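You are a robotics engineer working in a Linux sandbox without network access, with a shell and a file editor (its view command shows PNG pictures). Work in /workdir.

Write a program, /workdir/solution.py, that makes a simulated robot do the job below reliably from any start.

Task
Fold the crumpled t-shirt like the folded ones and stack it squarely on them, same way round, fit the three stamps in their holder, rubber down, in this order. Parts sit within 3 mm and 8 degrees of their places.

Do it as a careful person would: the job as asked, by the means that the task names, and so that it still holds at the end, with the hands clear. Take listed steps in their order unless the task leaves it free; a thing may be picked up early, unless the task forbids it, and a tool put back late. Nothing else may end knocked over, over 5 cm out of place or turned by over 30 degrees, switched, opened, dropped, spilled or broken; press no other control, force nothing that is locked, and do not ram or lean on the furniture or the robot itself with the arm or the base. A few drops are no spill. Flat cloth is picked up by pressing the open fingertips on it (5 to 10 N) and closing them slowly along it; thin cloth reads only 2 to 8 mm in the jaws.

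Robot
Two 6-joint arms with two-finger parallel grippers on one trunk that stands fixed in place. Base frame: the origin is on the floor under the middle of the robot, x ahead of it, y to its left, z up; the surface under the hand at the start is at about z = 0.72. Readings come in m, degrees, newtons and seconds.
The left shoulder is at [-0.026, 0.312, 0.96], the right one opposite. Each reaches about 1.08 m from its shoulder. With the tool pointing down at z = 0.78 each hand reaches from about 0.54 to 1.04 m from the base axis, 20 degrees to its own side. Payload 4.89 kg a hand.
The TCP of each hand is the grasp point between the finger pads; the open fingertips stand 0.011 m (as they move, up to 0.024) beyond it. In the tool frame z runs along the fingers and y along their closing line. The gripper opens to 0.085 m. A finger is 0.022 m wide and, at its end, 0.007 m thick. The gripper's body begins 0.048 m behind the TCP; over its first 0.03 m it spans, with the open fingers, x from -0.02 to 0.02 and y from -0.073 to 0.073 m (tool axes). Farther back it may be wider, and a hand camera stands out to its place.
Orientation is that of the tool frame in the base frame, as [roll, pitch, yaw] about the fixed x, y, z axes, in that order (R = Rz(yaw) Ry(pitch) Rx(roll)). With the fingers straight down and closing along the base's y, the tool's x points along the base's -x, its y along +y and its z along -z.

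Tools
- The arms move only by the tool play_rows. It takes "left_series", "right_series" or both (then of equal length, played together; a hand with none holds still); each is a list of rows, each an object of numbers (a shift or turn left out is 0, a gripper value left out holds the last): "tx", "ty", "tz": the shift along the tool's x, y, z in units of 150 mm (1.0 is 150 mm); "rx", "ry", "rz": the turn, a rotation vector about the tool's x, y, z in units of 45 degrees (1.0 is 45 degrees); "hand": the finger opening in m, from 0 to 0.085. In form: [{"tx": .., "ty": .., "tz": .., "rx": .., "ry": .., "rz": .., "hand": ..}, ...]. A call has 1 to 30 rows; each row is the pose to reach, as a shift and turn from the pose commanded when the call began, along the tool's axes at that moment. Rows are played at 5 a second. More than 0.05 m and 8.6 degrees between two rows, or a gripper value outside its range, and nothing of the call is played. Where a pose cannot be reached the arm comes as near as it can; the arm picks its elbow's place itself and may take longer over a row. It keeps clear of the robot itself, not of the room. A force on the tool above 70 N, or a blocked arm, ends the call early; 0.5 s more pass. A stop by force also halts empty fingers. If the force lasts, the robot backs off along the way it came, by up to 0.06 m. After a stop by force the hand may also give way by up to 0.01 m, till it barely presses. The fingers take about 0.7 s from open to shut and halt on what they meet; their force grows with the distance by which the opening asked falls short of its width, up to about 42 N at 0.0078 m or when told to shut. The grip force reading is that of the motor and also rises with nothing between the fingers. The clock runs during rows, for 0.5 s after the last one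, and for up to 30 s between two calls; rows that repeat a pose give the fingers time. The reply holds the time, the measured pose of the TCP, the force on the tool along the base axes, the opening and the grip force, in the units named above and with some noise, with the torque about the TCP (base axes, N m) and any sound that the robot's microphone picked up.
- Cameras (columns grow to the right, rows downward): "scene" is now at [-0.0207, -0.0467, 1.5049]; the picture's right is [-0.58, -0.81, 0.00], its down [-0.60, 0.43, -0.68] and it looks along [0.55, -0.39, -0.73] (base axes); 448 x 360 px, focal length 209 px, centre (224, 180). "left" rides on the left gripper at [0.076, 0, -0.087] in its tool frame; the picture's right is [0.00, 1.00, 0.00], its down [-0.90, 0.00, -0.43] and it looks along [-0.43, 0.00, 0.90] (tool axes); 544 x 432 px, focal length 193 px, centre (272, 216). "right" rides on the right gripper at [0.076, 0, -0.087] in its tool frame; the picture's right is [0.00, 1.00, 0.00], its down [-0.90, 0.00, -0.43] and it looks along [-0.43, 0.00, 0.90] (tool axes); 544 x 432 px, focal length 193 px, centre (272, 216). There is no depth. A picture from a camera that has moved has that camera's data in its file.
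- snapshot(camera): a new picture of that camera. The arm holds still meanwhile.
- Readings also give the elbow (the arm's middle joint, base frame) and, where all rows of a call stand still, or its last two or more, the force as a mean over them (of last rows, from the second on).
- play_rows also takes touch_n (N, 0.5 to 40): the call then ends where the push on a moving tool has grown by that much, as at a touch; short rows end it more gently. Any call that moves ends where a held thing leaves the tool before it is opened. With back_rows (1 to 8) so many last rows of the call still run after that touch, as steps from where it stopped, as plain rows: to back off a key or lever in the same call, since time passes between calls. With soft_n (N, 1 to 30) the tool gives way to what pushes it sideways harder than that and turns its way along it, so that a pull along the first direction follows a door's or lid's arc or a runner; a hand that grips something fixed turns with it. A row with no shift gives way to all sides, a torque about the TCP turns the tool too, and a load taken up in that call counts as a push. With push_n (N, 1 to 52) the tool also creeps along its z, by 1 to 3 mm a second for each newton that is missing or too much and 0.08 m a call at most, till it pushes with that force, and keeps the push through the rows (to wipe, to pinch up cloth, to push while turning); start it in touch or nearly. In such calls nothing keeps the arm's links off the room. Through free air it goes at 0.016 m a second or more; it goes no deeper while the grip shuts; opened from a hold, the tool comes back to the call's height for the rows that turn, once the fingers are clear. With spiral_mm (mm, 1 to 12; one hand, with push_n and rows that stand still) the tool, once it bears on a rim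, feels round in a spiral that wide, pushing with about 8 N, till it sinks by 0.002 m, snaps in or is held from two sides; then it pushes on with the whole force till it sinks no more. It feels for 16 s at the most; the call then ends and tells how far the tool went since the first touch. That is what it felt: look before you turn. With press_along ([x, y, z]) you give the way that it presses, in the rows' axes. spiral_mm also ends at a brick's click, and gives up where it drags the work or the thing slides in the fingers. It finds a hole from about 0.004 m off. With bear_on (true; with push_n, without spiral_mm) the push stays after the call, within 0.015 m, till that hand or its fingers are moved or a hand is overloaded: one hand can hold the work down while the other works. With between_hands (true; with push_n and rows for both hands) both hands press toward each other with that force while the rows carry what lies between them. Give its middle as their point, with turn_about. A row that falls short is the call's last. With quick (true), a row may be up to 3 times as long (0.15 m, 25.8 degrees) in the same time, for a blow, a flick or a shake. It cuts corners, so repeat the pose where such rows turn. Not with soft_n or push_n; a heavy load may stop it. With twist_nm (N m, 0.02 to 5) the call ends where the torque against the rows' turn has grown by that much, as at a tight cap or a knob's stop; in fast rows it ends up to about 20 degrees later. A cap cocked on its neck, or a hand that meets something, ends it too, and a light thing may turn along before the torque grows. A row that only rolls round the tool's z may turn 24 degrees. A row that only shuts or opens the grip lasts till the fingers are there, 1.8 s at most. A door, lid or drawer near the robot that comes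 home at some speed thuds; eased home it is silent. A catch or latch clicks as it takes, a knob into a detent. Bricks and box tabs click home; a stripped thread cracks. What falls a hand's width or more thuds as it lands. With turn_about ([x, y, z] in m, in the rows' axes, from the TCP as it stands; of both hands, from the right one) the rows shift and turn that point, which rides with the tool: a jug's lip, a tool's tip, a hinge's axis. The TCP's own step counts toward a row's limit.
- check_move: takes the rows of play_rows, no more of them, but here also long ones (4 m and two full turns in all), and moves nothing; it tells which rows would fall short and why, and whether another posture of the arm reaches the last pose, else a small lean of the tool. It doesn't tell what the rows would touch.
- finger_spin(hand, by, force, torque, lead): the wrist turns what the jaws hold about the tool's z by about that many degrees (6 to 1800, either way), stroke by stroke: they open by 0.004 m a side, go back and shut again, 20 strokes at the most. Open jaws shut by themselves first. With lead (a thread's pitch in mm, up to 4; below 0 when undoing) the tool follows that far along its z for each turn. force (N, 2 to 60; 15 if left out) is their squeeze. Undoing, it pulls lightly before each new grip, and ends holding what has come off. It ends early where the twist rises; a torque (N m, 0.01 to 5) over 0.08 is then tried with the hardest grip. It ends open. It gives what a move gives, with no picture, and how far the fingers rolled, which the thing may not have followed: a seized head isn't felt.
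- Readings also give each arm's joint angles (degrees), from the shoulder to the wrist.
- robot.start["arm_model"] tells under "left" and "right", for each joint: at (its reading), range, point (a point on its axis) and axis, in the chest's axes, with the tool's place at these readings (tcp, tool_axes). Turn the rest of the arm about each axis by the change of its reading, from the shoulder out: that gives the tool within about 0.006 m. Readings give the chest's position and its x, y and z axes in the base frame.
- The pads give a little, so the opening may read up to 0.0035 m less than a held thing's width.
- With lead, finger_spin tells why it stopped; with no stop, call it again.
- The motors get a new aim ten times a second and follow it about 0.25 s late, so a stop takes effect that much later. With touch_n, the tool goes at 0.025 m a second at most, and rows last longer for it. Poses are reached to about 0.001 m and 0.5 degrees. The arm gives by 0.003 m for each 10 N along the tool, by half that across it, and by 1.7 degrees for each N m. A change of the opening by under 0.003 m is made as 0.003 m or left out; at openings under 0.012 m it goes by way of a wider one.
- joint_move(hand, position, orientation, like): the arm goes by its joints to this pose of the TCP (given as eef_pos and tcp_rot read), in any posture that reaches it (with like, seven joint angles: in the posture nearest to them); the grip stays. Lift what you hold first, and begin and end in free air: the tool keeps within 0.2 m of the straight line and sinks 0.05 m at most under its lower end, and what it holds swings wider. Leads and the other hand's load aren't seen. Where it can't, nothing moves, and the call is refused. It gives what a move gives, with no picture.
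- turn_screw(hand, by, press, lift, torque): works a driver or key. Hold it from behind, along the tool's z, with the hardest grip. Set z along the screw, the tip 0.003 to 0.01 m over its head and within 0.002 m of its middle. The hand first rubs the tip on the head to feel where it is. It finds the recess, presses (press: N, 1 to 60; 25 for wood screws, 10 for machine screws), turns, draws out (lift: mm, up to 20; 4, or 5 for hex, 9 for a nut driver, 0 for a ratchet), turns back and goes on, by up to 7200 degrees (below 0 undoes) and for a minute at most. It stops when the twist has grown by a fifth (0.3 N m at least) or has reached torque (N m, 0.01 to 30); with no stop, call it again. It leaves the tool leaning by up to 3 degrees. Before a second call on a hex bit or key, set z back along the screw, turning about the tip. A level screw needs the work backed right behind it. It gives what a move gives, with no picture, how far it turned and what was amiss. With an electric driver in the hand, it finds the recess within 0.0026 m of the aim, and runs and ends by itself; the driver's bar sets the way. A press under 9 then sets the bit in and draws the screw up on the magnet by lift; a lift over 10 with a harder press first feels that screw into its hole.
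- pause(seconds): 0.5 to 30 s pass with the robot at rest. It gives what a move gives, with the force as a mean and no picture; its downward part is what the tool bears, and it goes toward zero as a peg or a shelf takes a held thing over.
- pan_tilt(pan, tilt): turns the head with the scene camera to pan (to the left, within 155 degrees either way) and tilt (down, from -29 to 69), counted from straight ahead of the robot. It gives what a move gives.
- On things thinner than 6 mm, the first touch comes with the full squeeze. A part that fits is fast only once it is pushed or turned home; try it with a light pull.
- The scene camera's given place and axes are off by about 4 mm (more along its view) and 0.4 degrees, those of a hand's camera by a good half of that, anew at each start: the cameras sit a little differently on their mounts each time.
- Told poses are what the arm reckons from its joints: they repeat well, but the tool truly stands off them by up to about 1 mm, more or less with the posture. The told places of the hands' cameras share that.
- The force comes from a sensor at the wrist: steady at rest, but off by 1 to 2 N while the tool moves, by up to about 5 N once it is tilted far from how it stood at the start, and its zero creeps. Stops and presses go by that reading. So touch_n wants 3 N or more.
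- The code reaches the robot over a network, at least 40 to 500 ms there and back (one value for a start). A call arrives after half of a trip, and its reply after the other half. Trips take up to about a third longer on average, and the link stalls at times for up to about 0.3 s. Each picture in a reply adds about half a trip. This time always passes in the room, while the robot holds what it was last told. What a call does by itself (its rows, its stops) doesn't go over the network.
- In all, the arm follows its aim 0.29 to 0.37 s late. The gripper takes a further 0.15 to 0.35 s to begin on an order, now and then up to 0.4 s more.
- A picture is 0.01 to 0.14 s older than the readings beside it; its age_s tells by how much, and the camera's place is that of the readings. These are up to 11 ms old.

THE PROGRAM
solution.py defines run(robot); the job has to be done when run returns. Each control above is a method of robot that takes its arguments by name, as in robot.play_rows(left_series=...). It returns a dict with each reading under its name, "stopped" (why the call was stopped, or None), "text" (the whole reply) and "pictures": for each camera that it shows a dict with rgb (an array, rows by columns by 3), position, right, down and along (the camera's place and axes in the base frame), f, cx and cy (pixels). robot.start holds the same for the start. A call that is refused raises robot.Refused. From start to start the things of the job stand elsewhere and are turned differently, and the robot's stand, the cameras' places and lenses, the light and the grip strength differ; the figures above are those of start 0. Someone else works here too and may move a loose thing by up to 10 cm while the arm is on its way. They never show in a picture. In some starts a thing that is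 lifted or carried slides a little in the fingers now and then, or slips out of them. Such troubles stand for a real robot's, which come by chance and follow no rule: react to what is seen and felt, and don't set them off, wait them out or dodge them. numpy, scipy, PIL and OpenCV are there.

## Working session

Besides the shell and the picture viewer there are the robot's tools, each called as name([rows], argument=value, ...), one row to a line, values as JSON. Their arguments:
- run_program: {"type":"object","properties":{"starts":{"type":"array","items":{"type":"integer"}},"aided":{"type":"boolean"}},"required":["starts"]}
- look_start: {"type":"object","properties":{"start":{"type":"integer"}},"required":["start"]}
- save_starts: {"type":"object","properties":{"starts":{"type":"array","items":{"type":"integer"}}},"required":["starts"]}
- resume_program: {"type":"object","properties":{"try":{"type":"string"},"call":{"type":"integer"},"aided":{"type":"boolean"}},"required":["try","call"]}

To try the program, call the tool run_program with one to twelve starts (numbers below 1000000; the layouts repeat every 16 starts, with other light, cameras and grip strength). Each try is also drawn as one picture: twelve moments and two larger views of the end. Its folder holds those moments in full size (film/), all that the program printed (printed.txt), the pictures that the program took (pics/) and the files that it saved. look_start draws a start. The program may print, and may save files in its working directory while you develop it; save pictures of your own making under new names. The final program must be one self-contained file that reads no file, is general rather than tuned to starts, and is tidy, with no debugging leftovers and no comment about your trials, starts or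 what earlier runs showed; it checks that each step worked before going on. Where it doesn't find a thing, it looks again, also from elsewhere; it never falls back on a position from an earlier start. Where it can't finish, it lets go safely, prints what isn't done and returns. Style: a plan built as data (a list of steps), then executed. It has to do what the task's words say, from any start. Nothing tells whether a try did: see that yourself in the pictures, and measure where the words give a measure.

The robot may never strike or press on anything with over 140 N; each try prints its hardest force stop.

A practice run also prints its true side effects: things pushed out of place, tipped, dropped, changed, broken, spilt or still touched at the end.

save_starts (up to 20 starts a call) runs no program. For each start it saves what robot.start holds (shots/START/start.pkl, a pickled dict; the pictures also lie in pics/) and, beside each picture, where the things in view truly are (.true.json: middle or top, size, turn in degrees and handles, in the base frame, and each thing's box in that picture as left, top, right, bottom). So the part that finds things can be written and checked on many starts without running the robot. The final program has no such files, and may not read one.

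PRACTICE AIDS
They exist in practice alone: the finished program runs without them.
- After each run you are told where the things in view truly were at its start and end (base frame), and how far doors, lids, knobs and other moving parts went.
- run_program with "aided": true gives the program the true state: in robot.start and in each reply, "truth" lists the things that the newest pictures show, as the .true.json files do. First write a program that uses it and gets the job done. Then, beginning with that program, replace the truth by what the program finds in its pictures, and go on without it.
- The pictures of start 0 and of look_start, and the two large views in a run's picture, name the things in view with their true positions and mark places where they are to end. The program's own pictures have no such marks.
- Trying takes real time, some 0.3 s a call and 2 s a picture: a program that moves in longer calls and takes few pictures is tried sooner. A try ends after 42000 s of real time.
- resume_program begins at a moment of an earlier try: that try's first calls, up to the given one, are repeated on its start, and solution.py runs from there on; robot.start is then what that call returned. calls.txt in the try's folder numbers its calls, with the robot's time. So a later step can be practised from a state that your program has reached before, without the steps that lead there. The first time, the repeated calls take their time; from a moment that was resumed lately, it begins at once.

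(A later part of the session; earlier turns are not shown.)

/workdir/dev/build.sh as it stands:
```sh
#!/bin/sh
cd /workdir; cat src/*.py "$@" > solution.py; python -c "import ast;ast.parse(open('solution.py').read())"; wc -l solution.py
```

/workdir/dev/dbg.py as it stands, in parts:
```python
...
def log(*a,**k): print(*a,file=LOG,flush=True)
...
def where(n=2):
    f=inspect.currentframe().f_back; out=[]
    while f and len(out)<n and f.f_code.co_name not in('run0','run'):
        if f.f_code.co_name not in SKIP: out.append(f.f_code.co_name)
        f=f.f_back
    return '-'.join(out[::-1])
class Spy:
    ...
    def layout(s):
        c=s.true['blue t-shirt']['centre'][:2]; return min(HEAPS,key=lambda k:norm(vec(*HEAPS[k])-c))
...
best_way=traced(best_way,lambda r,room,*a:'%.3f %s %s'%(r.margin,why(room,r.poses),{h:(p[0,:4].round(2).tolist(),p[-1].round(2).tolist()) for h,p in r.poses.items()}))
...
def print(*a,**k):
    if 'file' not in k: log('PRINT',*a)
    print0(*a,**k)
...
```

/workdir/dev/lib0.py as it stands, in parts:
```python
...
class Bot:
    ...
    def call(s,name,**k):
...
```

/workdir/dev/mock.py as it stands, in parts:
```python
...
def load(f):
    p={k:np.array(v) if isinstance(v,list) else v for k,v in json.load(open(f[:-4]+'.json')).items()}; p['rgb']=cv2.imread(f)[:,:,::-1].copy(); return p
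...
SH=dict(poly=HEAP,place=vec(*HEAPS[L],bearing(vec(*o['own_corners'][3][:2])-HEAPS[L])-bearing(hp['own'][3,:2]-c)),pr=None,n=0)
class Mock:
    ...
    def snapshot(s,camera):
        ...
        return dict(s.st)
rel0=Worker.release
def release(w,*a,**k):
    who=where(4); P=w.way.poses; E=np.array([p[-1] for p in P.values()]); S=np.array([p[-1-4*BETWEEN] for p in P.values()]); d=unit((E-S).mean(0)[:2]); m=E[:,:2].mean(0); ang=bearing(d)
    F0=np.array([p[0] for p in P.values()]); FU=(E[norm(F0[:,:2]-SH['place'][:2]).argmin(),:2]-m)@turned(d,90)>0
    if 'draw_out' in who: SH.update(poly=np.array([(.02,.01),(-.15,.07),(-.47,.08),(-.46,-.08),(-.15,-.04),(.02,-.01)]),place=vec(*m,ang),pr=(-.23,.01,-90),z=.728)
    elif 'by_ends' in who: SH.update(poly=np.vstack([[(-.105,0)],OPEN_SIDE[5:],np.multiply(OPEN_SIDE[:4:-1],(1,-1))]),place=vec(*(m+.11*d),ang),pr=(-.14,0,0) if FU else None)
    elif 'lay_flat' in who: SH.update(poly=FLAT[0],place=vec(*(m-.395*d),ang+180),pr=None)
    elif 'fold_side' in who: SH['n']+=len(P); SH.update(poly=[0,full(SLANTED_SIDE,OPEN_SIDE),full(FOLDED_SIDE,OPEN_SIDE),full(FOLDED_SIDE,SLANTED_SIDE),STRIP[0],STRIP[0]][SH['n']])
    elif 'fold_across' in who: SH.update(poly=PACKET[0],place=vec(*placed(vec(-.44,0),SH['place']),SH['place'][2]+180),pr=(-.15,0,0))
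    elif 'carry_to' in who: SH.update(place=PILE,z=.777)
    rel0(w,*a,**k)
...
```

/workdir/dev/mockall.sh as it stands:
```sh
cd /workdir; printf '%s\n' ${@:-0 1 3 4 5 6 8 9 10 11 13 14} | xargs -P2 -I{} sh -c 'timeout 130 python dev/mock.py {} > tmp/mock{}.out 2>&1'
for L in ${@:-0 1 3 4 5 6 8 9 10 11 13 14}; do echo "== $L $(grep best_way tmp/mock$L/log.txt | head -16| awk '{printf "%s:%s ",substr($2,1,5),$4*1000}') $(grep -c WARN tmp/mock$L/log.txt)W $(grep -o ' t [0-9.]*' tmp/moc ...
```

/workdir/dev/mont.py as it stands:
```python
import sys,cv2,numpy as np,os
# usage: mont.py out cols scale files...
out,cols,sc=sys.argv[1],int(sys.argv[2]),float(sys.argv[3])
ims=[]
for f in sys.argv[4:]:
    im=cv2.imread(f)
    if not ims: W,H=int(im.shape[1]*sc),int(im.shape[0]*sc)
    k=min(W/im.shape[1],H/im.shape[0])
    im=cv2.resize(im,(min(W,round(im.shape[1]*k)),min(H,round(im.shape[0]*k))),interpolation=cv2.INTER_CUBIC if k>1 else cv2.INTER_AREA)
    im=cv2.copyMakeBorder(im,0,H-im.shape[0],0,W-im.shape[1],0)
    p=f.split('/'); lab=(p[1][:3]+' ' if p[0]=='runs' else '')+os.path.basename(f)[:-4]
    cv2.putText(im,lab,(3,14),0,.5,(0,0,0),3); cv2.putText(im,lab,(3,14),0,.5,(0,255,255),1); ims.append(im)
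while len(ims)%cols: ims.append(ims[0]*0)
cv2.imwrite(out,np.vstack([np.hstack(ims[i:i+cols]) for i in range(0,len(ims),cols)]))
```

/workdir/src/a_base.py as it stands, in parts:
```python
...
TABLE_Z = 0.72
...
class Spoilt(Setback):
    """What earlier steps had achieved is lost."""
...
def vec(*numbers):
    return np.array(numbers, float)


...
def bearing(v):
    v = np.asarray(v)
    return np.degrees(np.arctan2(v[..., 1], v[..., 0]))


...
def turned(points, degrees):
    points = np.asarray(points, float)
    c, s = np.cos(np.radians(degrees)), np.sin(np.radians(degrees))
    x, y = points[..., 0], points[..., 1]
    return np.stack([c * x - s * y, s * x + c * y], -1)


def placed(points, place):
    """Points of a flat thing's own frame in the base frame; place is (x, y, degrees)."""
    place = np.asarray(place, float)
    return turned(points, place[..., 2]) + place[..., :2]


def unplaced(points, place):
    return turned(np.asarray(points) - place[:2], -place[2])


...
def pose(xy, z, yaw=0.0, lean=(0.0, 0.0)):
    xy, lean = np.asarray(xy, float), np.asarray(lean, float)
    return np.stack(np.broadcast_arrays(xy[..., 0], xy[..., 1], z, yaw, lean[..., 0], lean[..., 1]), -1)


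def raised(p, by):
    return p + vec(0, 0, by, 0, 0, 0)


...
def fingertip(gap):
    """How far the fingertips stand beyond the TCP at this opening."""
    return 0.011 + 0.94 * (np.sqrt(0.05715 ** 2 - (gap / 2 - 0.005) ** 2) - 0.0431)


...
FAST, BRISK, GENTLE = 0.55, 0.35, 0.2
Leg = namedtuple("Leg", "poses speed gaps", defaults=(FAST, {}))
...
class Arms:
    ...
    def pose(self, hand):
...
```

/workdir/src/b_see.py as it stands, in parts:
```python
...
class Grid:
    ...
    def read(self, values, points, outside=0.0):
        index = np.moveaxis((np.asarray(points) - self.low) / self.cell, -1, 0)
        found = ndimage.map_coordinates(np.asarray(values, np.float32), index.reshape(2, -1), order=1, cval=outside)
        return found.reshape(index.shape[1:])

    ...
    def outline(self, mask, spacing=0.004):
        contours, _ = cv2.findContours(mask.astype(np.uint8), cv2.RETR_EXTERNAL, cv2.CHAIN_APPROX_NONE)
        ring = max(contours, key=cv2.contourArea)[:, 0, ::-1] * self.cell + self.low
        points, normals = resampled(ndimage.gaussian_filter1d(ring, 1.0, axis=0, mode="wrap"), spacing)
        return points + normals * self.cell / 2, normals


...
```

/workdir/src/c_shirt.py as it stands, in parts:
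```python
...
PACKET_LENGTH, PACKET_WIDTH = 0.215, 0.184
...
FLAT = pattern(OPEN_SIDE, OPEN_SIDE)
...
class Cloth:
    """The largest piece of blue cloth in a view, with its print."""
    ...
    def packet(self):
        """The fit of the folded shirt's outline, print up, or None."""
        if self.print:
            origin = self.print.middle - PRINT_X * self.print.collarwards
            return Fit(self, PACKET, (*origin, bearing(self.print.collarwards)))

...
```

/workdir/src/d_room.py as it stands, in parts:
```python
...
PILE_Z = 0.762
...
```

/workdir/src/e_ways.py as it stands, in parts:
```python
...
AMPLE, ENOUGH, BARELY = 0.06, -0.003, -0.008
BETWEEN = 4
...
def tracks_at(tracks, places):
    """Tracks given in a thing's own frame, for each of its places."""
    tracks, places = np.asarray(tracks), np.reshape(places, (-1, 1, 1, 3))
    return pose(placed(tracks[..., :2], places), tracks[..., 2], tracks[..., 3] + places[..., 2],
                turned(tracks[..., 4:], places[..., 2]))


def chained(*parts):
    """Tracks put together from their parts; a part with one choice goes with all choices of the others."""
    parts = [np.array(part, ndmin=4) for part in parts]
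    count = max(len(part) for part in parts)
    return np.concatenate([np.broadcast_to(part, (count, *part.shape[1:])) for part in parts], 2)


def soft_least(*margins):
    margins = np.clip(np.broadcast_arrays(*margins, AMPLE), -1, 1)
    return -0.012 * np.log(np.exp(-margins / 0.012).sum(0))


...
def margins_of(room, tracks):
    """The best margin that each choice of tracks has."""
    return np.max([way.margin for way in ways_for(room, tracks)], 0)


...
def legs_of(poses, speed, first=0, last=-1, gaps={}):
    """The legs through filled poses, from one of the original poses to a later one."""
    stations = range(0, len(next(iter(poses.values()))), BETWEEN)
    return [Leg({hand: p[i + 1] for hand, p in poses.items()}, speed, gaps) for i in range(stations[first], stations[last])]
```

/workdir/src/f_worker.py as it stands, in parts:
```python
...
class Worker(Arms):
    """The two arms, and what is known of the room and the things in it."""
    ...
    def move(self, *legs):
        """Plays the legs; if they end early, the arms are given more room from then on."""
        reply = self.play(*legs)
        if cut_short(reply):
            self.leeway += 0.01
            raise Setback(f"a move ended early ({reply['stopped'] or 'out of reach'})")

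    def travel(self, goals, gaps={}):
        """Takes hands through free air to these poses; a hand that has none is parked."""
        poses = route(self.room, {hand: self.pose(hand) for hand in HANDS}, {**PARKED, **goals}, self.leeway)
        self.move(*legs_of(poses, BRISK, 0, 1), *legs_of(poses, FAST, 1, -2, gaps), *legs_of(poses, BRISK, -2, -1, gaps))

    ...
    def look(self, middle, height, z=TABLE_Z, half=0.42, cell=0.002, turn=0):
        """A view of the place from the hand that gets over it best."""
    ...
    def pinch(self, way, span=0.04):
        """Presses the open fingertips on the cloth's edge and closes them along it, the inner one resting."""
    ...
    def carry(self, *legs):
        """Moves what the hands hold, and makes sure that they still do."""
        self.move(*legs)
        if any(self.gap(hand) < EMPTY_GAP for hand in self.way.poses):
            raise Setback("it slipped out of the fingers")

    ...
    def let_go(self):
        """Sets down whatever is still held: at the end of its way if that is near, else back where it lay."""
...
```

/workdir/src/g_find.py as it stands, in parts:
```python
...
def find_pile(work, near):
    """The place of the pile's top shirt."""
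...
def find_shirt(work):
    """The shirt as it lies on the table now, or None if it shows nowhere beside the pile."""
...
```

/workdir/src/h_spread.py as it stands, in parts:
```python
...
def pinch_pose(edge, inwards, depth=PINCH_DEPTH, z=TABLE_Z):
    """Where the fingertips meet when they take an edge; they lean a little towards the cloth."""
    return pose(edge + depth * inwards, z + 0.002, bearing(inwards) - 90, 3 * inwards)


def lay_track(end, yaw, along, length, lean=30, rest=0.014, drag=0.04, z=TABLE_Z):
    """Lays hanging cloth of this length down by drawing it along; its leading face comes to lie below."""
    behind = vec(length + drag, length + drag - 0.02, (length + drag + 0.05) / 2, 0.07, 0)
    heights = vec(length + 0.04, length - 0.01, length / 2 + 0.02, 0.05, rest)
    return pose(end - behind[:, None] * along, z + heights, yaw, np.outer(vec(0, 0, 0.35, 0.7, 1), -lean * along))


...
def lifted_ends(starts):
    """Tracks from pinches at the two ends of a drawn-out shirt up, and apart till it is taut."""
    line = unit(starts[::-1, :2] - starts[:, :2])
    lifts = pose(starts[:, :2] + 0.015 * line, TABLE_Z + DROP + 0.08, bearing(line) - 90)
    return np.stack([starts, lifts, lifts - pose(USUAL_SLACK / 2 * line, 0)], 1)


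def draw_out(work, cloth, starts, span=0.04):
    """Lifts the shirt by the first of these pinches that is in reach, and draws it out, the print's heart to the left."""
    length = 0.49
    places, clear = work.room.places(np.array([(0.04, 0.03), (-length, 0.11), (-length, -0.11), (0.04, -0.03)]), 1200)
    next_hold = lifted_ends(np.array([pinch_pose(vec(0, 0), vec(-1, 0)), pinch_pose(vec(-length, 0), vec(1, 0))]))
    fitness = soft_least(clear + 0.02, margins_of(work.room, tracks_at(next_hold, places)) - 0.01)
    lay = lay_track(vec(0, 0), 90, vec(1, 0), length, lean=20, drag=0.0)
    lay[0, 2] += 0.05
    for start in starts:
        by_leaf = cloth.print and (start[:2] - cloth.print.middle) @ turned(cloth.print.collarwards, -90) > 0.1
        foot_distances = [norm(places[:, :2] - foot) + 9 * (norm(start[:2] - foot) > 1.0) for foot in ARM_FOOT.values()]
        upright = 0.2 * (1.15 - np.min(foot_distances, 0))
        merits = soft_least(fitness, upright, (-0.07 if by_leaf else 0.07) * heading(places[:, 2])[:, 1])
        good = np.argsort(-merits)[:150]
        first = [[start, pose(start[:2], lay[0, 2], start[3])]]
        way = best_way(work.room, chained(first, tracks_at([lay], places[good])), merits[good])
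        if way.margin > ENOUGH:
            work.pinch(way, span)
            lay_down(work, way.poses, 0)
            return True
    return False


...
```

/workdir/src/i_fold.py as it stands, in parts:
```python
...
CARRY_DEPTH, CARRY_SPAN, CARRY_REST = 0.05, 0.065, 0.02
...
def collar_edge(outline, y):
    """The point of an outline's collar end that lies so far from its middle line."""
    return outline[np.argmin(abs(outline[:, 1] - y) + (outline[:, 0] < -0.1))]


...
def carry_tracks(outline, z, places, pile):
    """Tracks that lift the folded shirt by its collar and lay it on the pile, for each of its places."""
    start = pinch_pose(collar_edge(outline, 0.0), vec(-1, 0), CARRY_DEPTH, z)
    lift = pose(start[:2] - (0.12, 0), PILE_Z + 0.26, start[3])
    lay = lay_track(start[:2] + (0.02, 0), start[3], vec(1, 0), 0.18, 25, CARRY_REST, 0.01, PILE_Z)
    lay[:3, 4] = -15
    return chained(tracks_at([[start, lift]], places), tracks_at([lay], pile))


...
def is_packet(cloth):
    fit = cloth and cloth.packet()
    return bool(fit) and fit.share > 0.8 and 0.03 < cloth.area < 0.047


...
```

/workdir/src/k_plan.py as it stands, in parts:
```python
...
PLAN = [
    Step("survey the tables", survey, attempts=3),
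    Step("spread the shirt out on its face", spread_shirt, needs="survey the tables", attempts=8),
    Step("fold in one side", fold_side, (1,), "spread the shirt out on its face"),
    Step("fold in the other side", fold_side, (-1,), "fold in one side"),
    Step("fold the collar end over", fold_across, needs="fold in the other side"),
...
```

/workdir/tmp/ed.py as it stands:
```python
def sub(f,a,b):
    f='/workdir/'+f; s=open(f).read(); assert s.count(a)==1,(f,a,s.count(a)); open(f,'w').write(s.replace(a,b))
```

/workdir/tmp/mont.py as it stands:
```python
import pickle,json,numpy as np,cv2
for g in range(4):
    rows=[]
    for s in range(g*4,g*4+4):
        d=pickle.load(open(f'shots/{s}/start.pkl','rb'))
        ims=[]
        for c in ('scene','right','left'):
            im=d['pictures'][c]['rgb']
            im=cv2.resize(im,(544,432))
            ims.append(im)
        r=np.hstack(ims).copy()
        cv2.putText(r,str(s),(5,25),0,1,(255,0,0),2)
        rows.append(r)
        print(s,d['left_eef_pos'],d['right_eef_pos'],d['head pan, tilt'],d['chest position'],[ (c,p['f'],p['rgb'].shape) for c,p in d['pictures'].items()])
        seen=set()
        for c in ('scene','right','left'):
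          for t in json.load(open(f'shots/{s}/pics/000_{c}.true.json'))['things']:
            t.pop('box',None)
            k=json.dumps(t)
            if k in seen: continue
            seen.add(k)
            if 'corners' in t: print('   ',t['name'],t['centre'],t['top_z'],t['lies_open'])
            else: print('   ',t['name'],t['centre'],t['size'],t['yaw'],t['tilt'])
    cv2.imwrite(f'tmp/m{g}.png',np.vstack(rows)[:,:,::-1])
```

View /workdir/tmp/a.png

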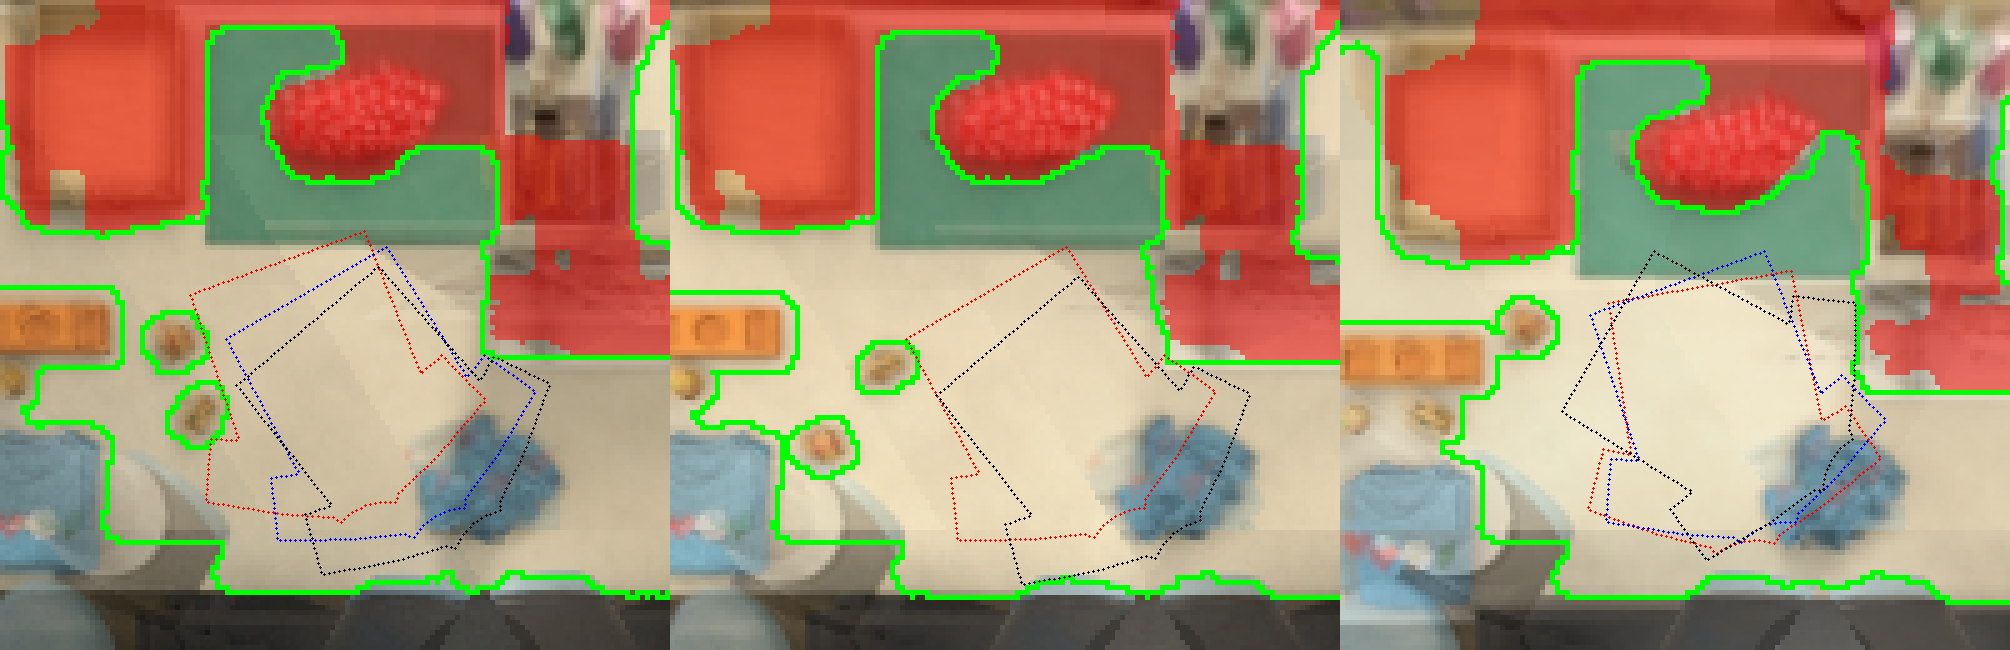

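```bash
cd /workdir && python - <<'E'
import json,glob
for L in (13,9,10,1,6):
    T={}
    for f in glob.glob(f'shots/{L}/pics/*.true.json')+glob.glob(f'runs/009_start{L}/true*.json'):
        j=json.load(open(f)); T.update({t['name']:t for t in j['things']} if 'things' in j else j)
    print(L,[ (k,{a:b for a,b in v.items() if a in('centre','size','yaw','top_z')}) for k,v in T.items() if 'stamp' not in k and 'shirt' not in k])
E
ls runs/014_start13/ | head -30; python dev/mont.py tmp/a.png 3 1.2 runs/014_start13/s00[2-9]*png && echo ok
```

```text
13 [('gift crate leaflet', {'centre': [0.641, -0.23, 0.853], 'size': [0.42, 0.193, 0.265], 'yaw': 90.0}), ('short divider', {'centre': [0.83, -0.135, 0.751], 'size': [0.088, 0.004, 0.05], 'yaw': 180.0}), ('gift crate', {'centre': [0.935, 0.59, 0.741], 'size': [0.248, 0.291, 0.042], 'yaw': 90.0}), ('red towel', {'centre': [0.924, 0.194, 0.745], 'top_z': 0.783})]
9 [('gift crate leaflet', {'centre': [0.641, -0.23, 0.853], 'size': [0.42, 0.193, 0.265], 'yaw': 90.0}), ('gift crate', {'centre': [0.935, 0.59, 0.741], 'size': [0.248, 0.291, 0.042], 'yaw': 90.0}), ('red towel', {'centre': [0.924, 0.194, 0.745], 'top_z': 0.783})]
10 [('short divider', {'centre': [0.78, -0.185, 0.751], 'size': [0.088, 0.004, 0.05], 'yaw': 180.0}), ('gift crate leaflet', {'centre': [0.591, -0.28, 0.853], 'size': [0.42, 0.193, 0.265], 'yaw': 90.0}), ('red towel', {'centre': [0.874, 0.144, 0.745], 'top_z': 0.783}), ('greeting board', {'centre': [0.89, -0.155, 0.768], 'size': [0.056, 0.004, 0.085], 'yaw': 90.0}), ('gift crate', {'centre': [0.885, 0.54, 0.741], 'size': [0.248, 0.291, 0.042], 'yaw': 90.0})]
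1 [('gift crate leaflet', {'centre': [0.641, -0.33, 0.853], 'size': [0.42, 0.193, 0.265], 'yaw': 90.0}), ('short divider', {'centre': [0.83, -0.175, 0.751], 'size': [0.088, 0.004, 0.05], 'yaw': 180.0}), ('gift crate', {'centre': [0.935, 0.49, 0.741], 'size': [0.248, 0.291, 0.042], 'yaw': 90.0})]
6 []
calls.txt
film.png
log.txt
printed.txt
s002_left_survey.json
s002_left_survey.png
s003_right_survey.json
s003_right_survey.png
s005_scene_survey.json
s005_scene_survey.png
s007_left_survey.json
s007_left_survey.png
s008_right_survey.json
s008_right_survey.png
s010_left_survey.json
s010_left_survey.png
s011_right_survey.json
s011_right_survey.png
s013_left_survey.json
s013_left_survey.png
s014_right_survey.json
s014_right_survey.png
s016_left_find_pile-look.json
s016_left_find_pile-look.png
s018_left_find_shirt-look.json
s018_left_find_shirt-look.png
s021_right_pinch-check_cloth_unmoved.json
s021_right_pinch-check_cloth_unmoved.png
s027_left_find_shirt-look.json
s027_left_find_shirt-look.png
ok
```

View /workdir/tmp/a.png

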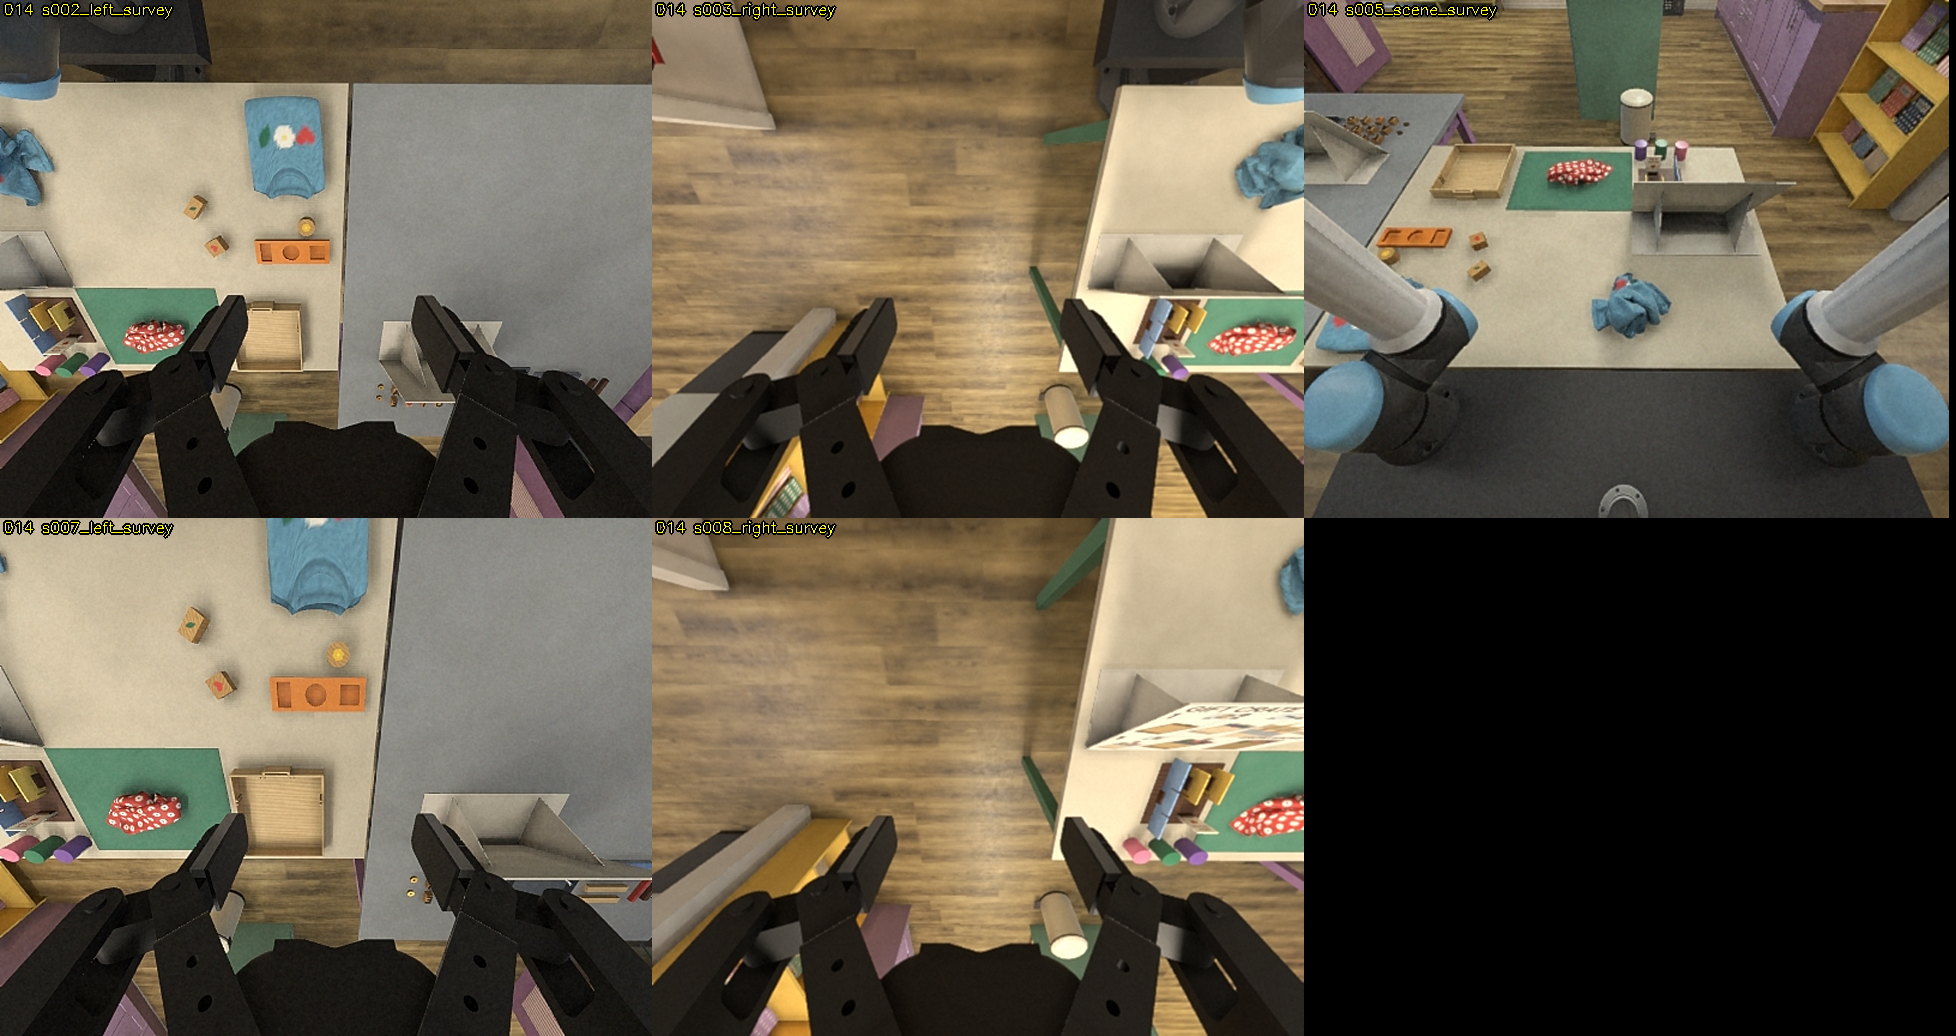

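```bash
cd /workdir && python - <<'E'
exec(open('/workdir/tmp/ed.py').read())
sub('dev/mock.py',"""    elif 'lay_flat' in who: SH.update(poly=FLAT[0],place=vec(*(m-.395*d),ang+180),pr=None)
""","""    elif 'lay_flat' in who:
        e=RNG.uniform(-1,1,3)*NOISE; d=turned(d,7*e[2]); m=m+.008*e[:2]
        SH.update(poly=FLAT[0],place=vec(*(m+.069*d),bearing(d)) if 'shoulders' in where(5) else vec(*(m-.395*d),bearing(d)+180),pr=None,n=0)
""")
sub('dev/mock.py',"rel0=Worker.release","RNG=np.random.default_rng(int(os.environ.get('SEED',0))+100*L); NOISE=float(os.environ.get('NOISE',0))\nrel0=Worker.release")
E
sed -i 's/timeout 130/timeout 250/' dev/mockall.sh; NOISE=1 SEED=1 timeout 570 sh dev/mockall.sh 13 9 10 1 6 14 4 0
```

```text
== 13 draw_:52 broad:45 lay_f:14 lay_f:-34 lay_f:-26 lay_f:4 fold_:3 fold_:12 fold_:9 carry:87 way_t:98 way_t:86 way_t:73  0W  t 285.2
== 9 draw_:74 broad:44 lay_f:21 fold_:17 fold_:-3 fold_:-11 fold_:11 carry:72 way_t:90 way_t:90 way_t:81  1W  t 262.6
== 10 draw_:74 broad:27 lay_f:9 fold_:35 fold_:25 fold_:-1 fold_:-4 carry:53 way_t:53 way_t:123 way_t:78  0W  t 259.0
== 1 draw_:53 broad:31 lay_f:22 fold_:15 fold_:15 fold_:8 carry:40 way_t:116 way_t:119 way_t:104  0W  t 261.2
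== 6 draw_:30 broad:22 lay_f:33 fold_:67 fold_:6 fold_:3 carry:40 way_t:61 way_t:103 way_t:75  0W  t 257.4
== 14 draw_:71 broad:51 lay_f:17 fold_:47 fold_:25 fold_:9 carry:83 way_t:119 way_t:90 way_t:74  0W  t 261.4
== 4 draw_:26 broad:-11 broad:-39 draw_:43 broad:27 lay_f:34 fold_:30 fold_:-67 fold_:59 fold_:-44 fold_:90 fold_:25 carry:65 way_t:135 way_t:111 way_t:62  0W  t 298.6
== 0 draw_:33 broad:33 lay_f:28 fold_:31 fold_:-101 fold_:108 fold_:-65 fold_:68 fold_:34 carry:59 way_t:105 way_t:118 way_t:109  0W  t 280.4
```

```bash
cd /workdir && for L in 4 0 3; do grep best_way tmp/mock$L/log.txt | head -3 | cut -c1-300; done; grep -B1 -A1 WARN tmp/mock9/log.txt | cut -c1-200
```

```text
  # draw_out best_way 0.026 rfar@1.2:26,apart@6.0:43 {'right': ([0.35, -0.74, 0.75, -4.57], [0.37, 0.53, 0.75, 40.0, 1.01, 46.48])} cpu 0.7
  # broadside_way best_way -0.011 rfar@0.0:-3,lnear@0.0:47 {'left': ([0.38, 0.53, 0.75, 31.09], [0.68, 0.69, 0.76, 20.0, 0.0, 0.0]), 'right': ([0.7, 0.24, 0.75, 67.28], [0.83, 0.23, 0.75, 20.0, 30.49, 25.89])} cpu 1.7
  # broadside_way best_way -0.039 rroll@3.0:-39,apart@4.0:-37 {'right': ([0.7, 0.24, 0.75, 67.28], [0.51, 0.55, 0.74, -130.0, -2.23, 63.35]), 'left': ([0.38, 0.53, 0.75, 211.09], [0.88, 0.28, 0.75, 50.0, -0.0, -32.0])} cpu 1.4
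  # draw_out best_way 0.033 rfar@3.0:33,apart@5.8:54 {'right': ([0.42, -0.81, 0.75, 15.2], [0.48, 0.5, 0.75, 10.0, 34.5, 48.59])} cpu 0.7
  # broadside_way best_way 0.033 rfar@1.0:33,rtall@7.0:35 {'left': ([0.49, 0.5, 0.75, 0.66], [0.74, 0.58, 0.76, 10.0, 0.0, 0.0]), 'right': ([0.63, 0.09, 0.75, 37.98], [0.82, 0.11, 0.76, 10.0, 8.22, 5.7])} cpu 1.3
  # lay_flat best_way 0.028 rfar@1.0:28,lself@3.2:53 {'left': ([0.48, 0.41, 0.75, -80.22], [0.73, 0.48, 0.75, -70.0, -9.4, -3.42]), 'right': ([0.52, 0.17, 0.75, 99.78], [0.8, 0.24, 0.75, 110.0, 20.58, 23.07])} cpu 0.8
  # draw_out best_way 0.024 rfar@1.2:24,apart@5.2:64 {'right': ([0.38, -0.7, 0.75, 19.01], [0.39, 0.53, 0.75, 20.0, -1.96, 47.25])} cpu 0.8
  # broadside_way best_way 0.029 rfar@2.0:29,rtall@7.0:32 {'left': ([0.4, 0.52, 0.75, 13.25], [0.72, 0.56, 0.76, 10.0, 0.0, 0.0]), 'right': ([0.6, 0.14, 0.75, 48.63], [0.8, 0.09, 0.76, 10.0, 4.12, 2.83])} cpu 1.3
  # lay_flat best_way 0.041 rfar@5.0:41,lself@1.8:60 {'left': ([0.46, 0.4, 0.75, -79.94], [0.71, 0.47, 0.75, -70.0, -9.4, -3.42]), 'right': ([0.5, 0.15, 0.75, 100.06], [0.79, 0.22, 0.75, 110.0, 16.86, 19.72])} cpu 0.8
  # fold_over best_way -0.011 apart@0.0:4,rself@0.0:4 {'right': ([0.31, 0.32, 0.75, 27.89], [0.42, 0.11, 0.76, 27.89, -14.03, 26.52])} cpu 0.1
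WARN margin right 15 [ 0.303  0.336  0.887 27.889  1.403 -2.652] -0.008303882143231682 -0.008303882143231682
56 pinch left=18 right=18 real 0 t 107.2  l [0.5906, 0.3956, 0.7973] F[0.0, 0.0, 0.0] g0.04/0.1 r [0.3028, 0.3357, 0.7973] F[0.0, 0.0, 0.0] g0.04/0.1
```

```bash
cd /workdir && sed -i 's/tracks_at(next_hold, places)) - 0.01)/tracks_at(next_hold, places)) - 0.025)/' src/h_spread.py && cat > dev/e10.py <<'E'

CAP=92
ORDERS={1:'over base U buckle over',10:'U wiggle over drag buckle',13:'buckle drag over base U',9:'over buckle wiggle drag U',0:'wiggle buckle over U base',4:'U drag buckle over over'}
def vtracks(outline,z0,place,target,z1,v):
    if v=='U':
        edge=outline[np.argmin(abs(outline[:,1])+(outline[:,0]>-.1))]; start=pinch_pose(edge,vec(1,0),.045,z0)
        first=[start,pose(start[:2]+(.12,0),PILE_Z+.26,start[3])]
        lays=[lay_track(vec(-PACKET_LENGTH+.045-.018,0),start[3],vec(-1,0),.18,l,CARRY_REST,.03,z1) for l in (15,-15)]
        return np.vstack([chained(tracks_at([first],place),tracks_at([l],target)) for l in lays]),1
    start=pinch_pose(collar_edge(outline,0.),vec(-1,0),CARRY_DEPTH,z0); s=start[:2]; y=start[3]
    first=[start,pose(s-(.12,0),PILE_Z+.26,y)]
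    if v=='over': first=[start,pose(s-(.05,0),z0+.065,y),pose(s-(.15,0),z0+.11,y,(15,0)),pose(s-(.25,0),z0+.135,y,(20,0)),pose(s-(.2,0),PILE_Z+.26,y)]
    e=s+(.02,0); lay=lay_track(e,y,vec(1,0),.18,25,CARRY_REST,.09 if v=='drag' else .01,z1); lay[:3,4]=-15
    if v=='drag': lay=np.vstack([lay[:2],pose(e-(.15,0),z1+.08,y,(-15,0)),pose(e-(.08,0),z1+.04,y,(-20,0)),lay[-1:]])
    if v=='wiggle': lay=np.vstack([lay[:3],*[lay[2]+k*(lay[3]-lay[2])+(0,d,0,0,0,0) for k,d in ((.2,.035),(.5,-.035),(.8,.02))],lay[3:]])
    if v=='buckle': lay=np.vstack([lay[:2],pose(e-(.15,0),z1+.13,y,(-15,0)),pose(e-(.14,0),z1+.075,y,(-15,0)),lay[3:]])
    return chained(tracks_at([first],place),tracks_at([lay],target)),len(first)-1
def peek(work):
    h,=work.way.poses; p=work.pose(h); work.call('pan_tilt',pan=float(np.clip(bearing(p[:2]),-60,60)),tilt=50); work.snapshot('scene')
def vcarry(work,cloth,z0,target,z1,v):
    place=cloth.packet().place; o=unplaced(cloth.outline,place)
    for v in (v,'buckle','base'):
        T,n=vtracks(o,z0,place,target,z1,v); way=best_way(work.room,T)
        if way.margin>ENOUGH: break
    log('VARIANT',v,z0,z1)
    work.cloth=cloth; work.pinch(way,CARRY_SPAN)
    work.carry(*legs_of(way.poses,GENTLE,0,n)); peek(work)
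    work.carry(*legs_of(way.poses,.3,n,n+1),*legs_of(way.poses,.15,n+1)); work.release()
def seen(work,tag,target,z1):
    c=Cloth(work.look(placed(vec(-PACKET_LENGTH/2,0),target),0.33,z1+.02,0.19,0.0015)); sh=SPY.true['blue t-shirt']; f=c.packet()
    o=unplaced(c.outline,target); log('SEEN',SPY.n,tag,target.round(4).tolist(),z1,'x %.3f %.3f y %.3f %.3f'%(o[:,0].min(),o[:,0].max(),o[:,1].min(),o[:,1].max()),'thick %.0f'%((sh['top_z']-z1)*1000),'share %.2f'%(f.share if f else 0))
    return c
def at_pile(work,pts,yaw):
    way=best_way(work.room,tracks_at([[pose(vec(x,y),z,yaw) for x,y,z in pts]],work.pile),may_lean=False); (hand,p),=way.poses.items(); return hand,p[::BETWEEN],way.margin
def pats(work):
    hand,P,m=at_pile(work,[(x,0,PILE_Z+.012) for x in (-.185,-.12)],0)
    if m<ENOUGH: hand,P,m=at_pile(work,[(x,0,PILE_Z+.012) for x in (-.16,-.11)],0)
    work.travel({hand:raised(P[0],.08)},{hand:0.03}); legs=[]
    for g in (.03,.08):
        for p in P: q=raised(p,fingertip(g)-fingertip(0)); legs+=[Leg({hand:raised(q,.06)},GENTLE,{hand:g}),Leg({hand:raised(q,.02)},.12),Leg({hand:q},.05),Leg({hand:raised(q,.06)},GENTLE)]
        work.move(*legs); legs=[]
def stack_shirt(work):
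    cloth=find_shirt(work)
    if not is_packet(cloth): raise Spoilt("the shirt has come unfolded")
    home=cloth.packet().place; cloth=seen(work,'folded',home,TABLE_Z)
    work.pile=find_pile(work,placed(vec(-PACKET_LENGTH/2,0),work.pile)); z0=TABLE_Z
    for k,v in enumerate(ORDERS.get(LAYOUT,ORDERS[1]).split()):
        target,z1=(home,TABLE_Z) if k%2 else (work.pile,PILE_Z)
        try:
            vcarry(work,cloth,z0,target,z1,v); cloth=seen(work,v,target,z1); z0=z1
            if k%2==0: pats(work); cloth=seen(work,'pats',target,z1)
            if not cloth.print: break
        except Setback as e: log('treat',e); work.let_go(); break
def setup(spy):
    global LAYOUT; LAYOUT=spy.layout()
PLAN[5]=PLAN[5]._replace(action=stack_shirt); PLAN=PLAN[:6]+PLAN[-1:]
E
python - <<'E'
exec(open('/workdir/tmp/ed.py').read())
sub('dev/mock.py',"    elif 'carry_to' in who:","    elif 'vcarry' in who: SH['k']=SH.get('k',0)+1; SH.setdefault('home',SH['place']); SH.update(place=PILE if SH['k']%2 else SH['home'],z=.777 if SH['k']%2 else .735)\n    elif 'carry_to' in who:")
E
sh dev/build.sh dev/dbg.py dev/e10.py; timeout 570 sh dev/mockall.sh 13 9 10 1 4 0; for L in 13 9 10 1 4 0; do grep -E 'VARIANT|treat' tmp/mock$L/log.txt | awk '{printf "%s ",$2}'; echo; done
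```

```text
1827 solution.py
== 13 draw_:52 broad:45 lay_f:14 lay_f:-31 lay_f:9 fold_:23 fold_:13 fold_:-1 fold_:2 vcarr:93 at_pi:64 vcarr:26 vcarr:70 at_pi:64 vcarr:26 vcarr:77  0W  t 300.8
== 9 draw_:74 broad:44 lay_f:21 fold_:7 fold_:-4 fold_:-4 fold_:7 vcarr:60 at_pi:64 vcarr:55 vcarr:64 at_pi:64 vcarr:54 vcarr:61 at_pi:64  0W  t 280.4
== 10 draw_:74 broad:27 lay_f:9 fold_:31 fold_:18 fold_:11 vcarr:39 at_pi:-5 at_pi:9 vcarr:-6 vcarr:-6 vcarr:-6 vcarr:53 at_pi:-5 at_pi:9 vcarr:-26  0W  t 275.6
== 1 draw_:53 broad:31 lay_f:22 fold_:35 fold_:14 fold_:18 vcarr:37 at_pi:-12 at_pi:7 vcarr:3 vcarr:46 at_pi:-12 at_pi:7 vcarr:3 vcarr:39 at_pi:-12  0W  t 278.0
== 4 draw_:26 broad:-11 broad:-39 draw_:43 broad:38 lay_f:34 fold_:44 fold_:-29 fold_:37 fold_:-16 fold_:85 fold_:37 vcarr:61 at_pi:83 vcarr:39 vcarr:62  0W  t 320.6
== 0 draw_:33 broad:33 lay_f:28 fold_:33 fold_:-63 fold_:91 fold_:-37 fold_:62 fold_:33 vcarr:59 at_pi:77 vcarr:28 vcarr:59 at_pi:77 vcarr:29 vcarr:59  0W  t 305.8
buckle drag over base U 
over buckle wiggle drag U 
U base over base buckle 
over base U buckle over 
U drag buckle over over 
wiggle buckle over U base 
```

```bash
cd /workdir && python - <<'E'
exec(open('/workdir/tmp/ed.py').read())
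sub('src/h_spread.py','''    next_hold = lifted_ends(np.array([pinch_pose(vec(0, 0), vec(-1, 0)), pinch_pose(vec(-length, 0), vec(1, 0))]))
    fitness = soft_least(clear + 0.02, margins_of(work.room, tracks_at(next_hold, places)) - 0.025)
''','''    next_holds = [lifted_ends(np.array([pinch_pose(vec(0, 0), vec(-1, 0)), pinch_pose(vec(-length, y), vec(1, 0))]))
                  for y in (0.07, -0.07)]
    fitness = soft_least(clear + 0.02, *(margins_of(work.room, tracks_at(hold, places)) for hold in next_holds))
''')
sub('src/i_fold.py','PILE_Z + 0.26, start[3])','PILE_Z + 0.26, start[3], (-15, 0))')
sub('dev/e10.py','first=[start,pose(s-(.12,0),PILE_Z+.26,y)]','first=[start,pose(s-(.12,0),PILE_Z+.26,y,(-15,0))]')
E
sh dev/build.sh dev/dbg.py dev/e10.py; timeout 570 sh dev/mockall.sh 10 4 0 6 9 3; for L in 10 4 0; do grep -E 'VARIANT|treat' tmp/mock$L/log.txt | awk '{printf "%s ",$2}'; echo;  grep best_way tmp/mock$L/log.txt | head -1 | cut -c1-300; done; grep 'vcarry best' tmp/mock10/log.txt | cut -c1-200
```

```text
1828 solution.py
== 10 draw_:59 broad:28 lay_f:9 fold_:31 fold_:18 fold_:11 vcarr:39 at_pi:-5 at_pi:9 vcarr:20 vcarr:54 at_pi:-5 at_pi:9 vcarr:-4 vcarr:20 vcarr:54  0W  t 276.6
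== 4 draw_:27 broad:30 lay_f:34 fold_:44 fold_:-29 fold_:37 fold_:-16 fold_:85 fold_:37 vcarr:61 at_pi:83 vcarr:39 vcarr:62 at_pi:83 vcarr:31 vcarr:65  3W  t 301.0
== 0 draw_:27 broad:62 lay_f:28 fold_:33 fold_:-63 fold_:91 fold_:-37 fold_:62 fold_:33 vcarr:59 at_pi:77 vcarr:28 vcarr:59 at_pi:77 vcarr:29 vcarr:59  0W  t 305.6
== 6 draw_:30 broad:23 broad:23 broad:24 broad:24 broad:24 broad:24 broad:24 broad:24  0W  t 103.2
PRINT spread the shirt out on its face: the shirt no longer lies as it was seen
PRINT Not done: spread the shirt out on its face; fold in one side; fold in the other side; fold the collar end over; stack the shirt on the pile
== 9 draw_:45 broad:44 lay_f:21 fold_:7 fold_:-4 fold_:-4 fold_:31 fold_:-12 fold_:2 vcarr:61 at_pi:64 vcarr:54 vcarr:72 at_pi:64 vcarr:54 vcarr:59  0W  t 297.4
== 3 draw_:24 broad:29 lay_f:41 fold_:42 fold_:-42 fold_:70 fold_:-13 fold_:85 fold_:33 vcarr:61 at_pi:82 vcarr:39 vcarr:57 at_pi:82 vcarr:38 vcarr:61  0W  t 308.2
U wiggle over buckle buckle 
  # draw_out best_way 0.059 lfar@2.0:59,lself@0.0:74 {'left': ([0.34, 0.06, 0.75, -9.17], [0.52, 0.41, 0.76, -20.0, -6.84, -18.79])} cpu 0.7
U drag buckle over over 
  # draw_out best_way 0.027 rfar@6.0:27,apart@6.0:37 {'right': ([0.35, -0.74, 0.75, -4.57], [0.34, 0.57, 0.75, 30.0, -0.19, 59.65])} cpu 0.6
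wiggle buckle over U base 
  # draw_out best_way 0.027 rfar@2.0:27,apart@6.0:42 {'right': ([0.42, -0.81, 0.75, 15.2], [0.46, 0.51, 0.75, 0.0, 27.54, 44.35])} cpu 0.6
  # vcarry best_way 0.039 lnear@6.0:39,lself@6.0:59 {'left': ([0.53, 0.17, 0.75, 100.08], [0.21, 0.65, 0.81, 90.74, -15.0, -0.19])} cpu 0.2
  # vcarry best_way 0.020 lself@1.2:24,lnear@0.2:74 {'left': ([0.33, 0.65, 0.79, 91.07], [0.65, 0.19, 0.76, 100.44, 7.41, -4.53])} cpu 0.1
  # vcarry best_way 0.054 lself@5.0:54,lroll@3.0:66 {'left': ([0.63, 0.19, 0.75, 100.03], [0.36, 0.65, 0.8, 90.74, -25.0, -0.32])} cpu 0.2
  # vcarry best_way -0.004 lroll@1.0:-4,ltall@6.0:4 {'left': ([0.33, 0.65, 0.79, -88.93], [0.66, 0.2, 0.76, -79.56, -24.59, -20.53])} cpu 0.1
  # vcarry best_way 0.020 lself@1.2:24,lnear@0.2:74 {'left': ([0.33, 0.65, 0.79, 91.07], [0.65, 0.19, 0.76, 100.44, 7.41, -4.53])} cpu 0.1
  # vcarry best_way 0.054 lself@2.0:54,lnear@5.0:72 {'left': ([0.63, 0.19, 0.75, 100.03], [0.36, 0.65, 0.8, 90.74, -25.0, -0.32])} cpu 0.2
```

```bash
cd /workdir && grep -E 'best_way|unmoved' tmp/mock6/log.txt | head -6 | cut -c1-250; grep -B1 -A3 WARN tmp/mock4/log.txt | cut -c1-200 | head -12; f=$(ls tmp/mock6/s*unmoved*png | sed -n 2p); g=$(ls tmp/mock6/s*find_shirt*png | sed -n 2p); python dev/mont.py tmp/a.png 2 1 $f $g && echo ok
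```

```text
  # draw_out best_way 0.030 rfar@1.0:30,rself@6.0:79 {'right': ([0.79, -0.26, 0.75, 34.2], [0.47, 0.08, 0.76, 50.0, 15.32, -12.86])} cpu 0.5
21 snap right pinch-check_cloth_unmoved 0.21 0.838
  # pinch check_cloth_unmoved [0. 0.] cpu 0.0
  # broadside_way best_way 0.023 ltall@7.0:23,rfar@1.0:24 {'left': ([0.47, 0.08, 0.75, 43.02], [0.96, 0.04, 0.75, -30.0, 46.07, 12.58]), 'right': ([0.83, -0.16, 0.75, 75.55], [0.74, -0.37, 0.76, -30.0, 0.0, 0.0])} cpu 1.5
30 snap left pinch-check_cloth_unmoved 0.21 0.838
  # broadside_way best_way 0.023 ltall@7.0:23,rfar@1.0:25 {'left': ([0.48, 0.08, 0.75, 42.24], [0.96, 0.04, 0.75, -30.0, 46.06, 12.56]), 'right': ([0.83, -0.16, 0.75, 74.72], [0.74, -0.37, 0.76, -30.0, 0.0, 0.0])} cpu 1.9
25 release right=5 real 0 t 34.4  r [0.3397, 0.5356, 0.8163] F[0.0, 0.0, 0.0] g0.03/0.2
WARN apart 0 -0.00685189110101238
WARN apart 1 -0.010975120292107498
WARN apart 2 -0.021706507559259333
26 look left=19 right=19 real 0 t 39.2  l [0.4588, 0.3717, 1.258] F[0.0, 0.0, 0.0] g0.085/0.0 r [0.17, -0.79, 1.2] F[0.0, 0.0, 0.0] g0.03/0.2
27 snap left find_shirt-look 0.21 0.838
  # by_edge find ['HEM'] 0.78 [ 0.806  0.464 29.334] area 0.39 print True cpu 0.5
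ok
```

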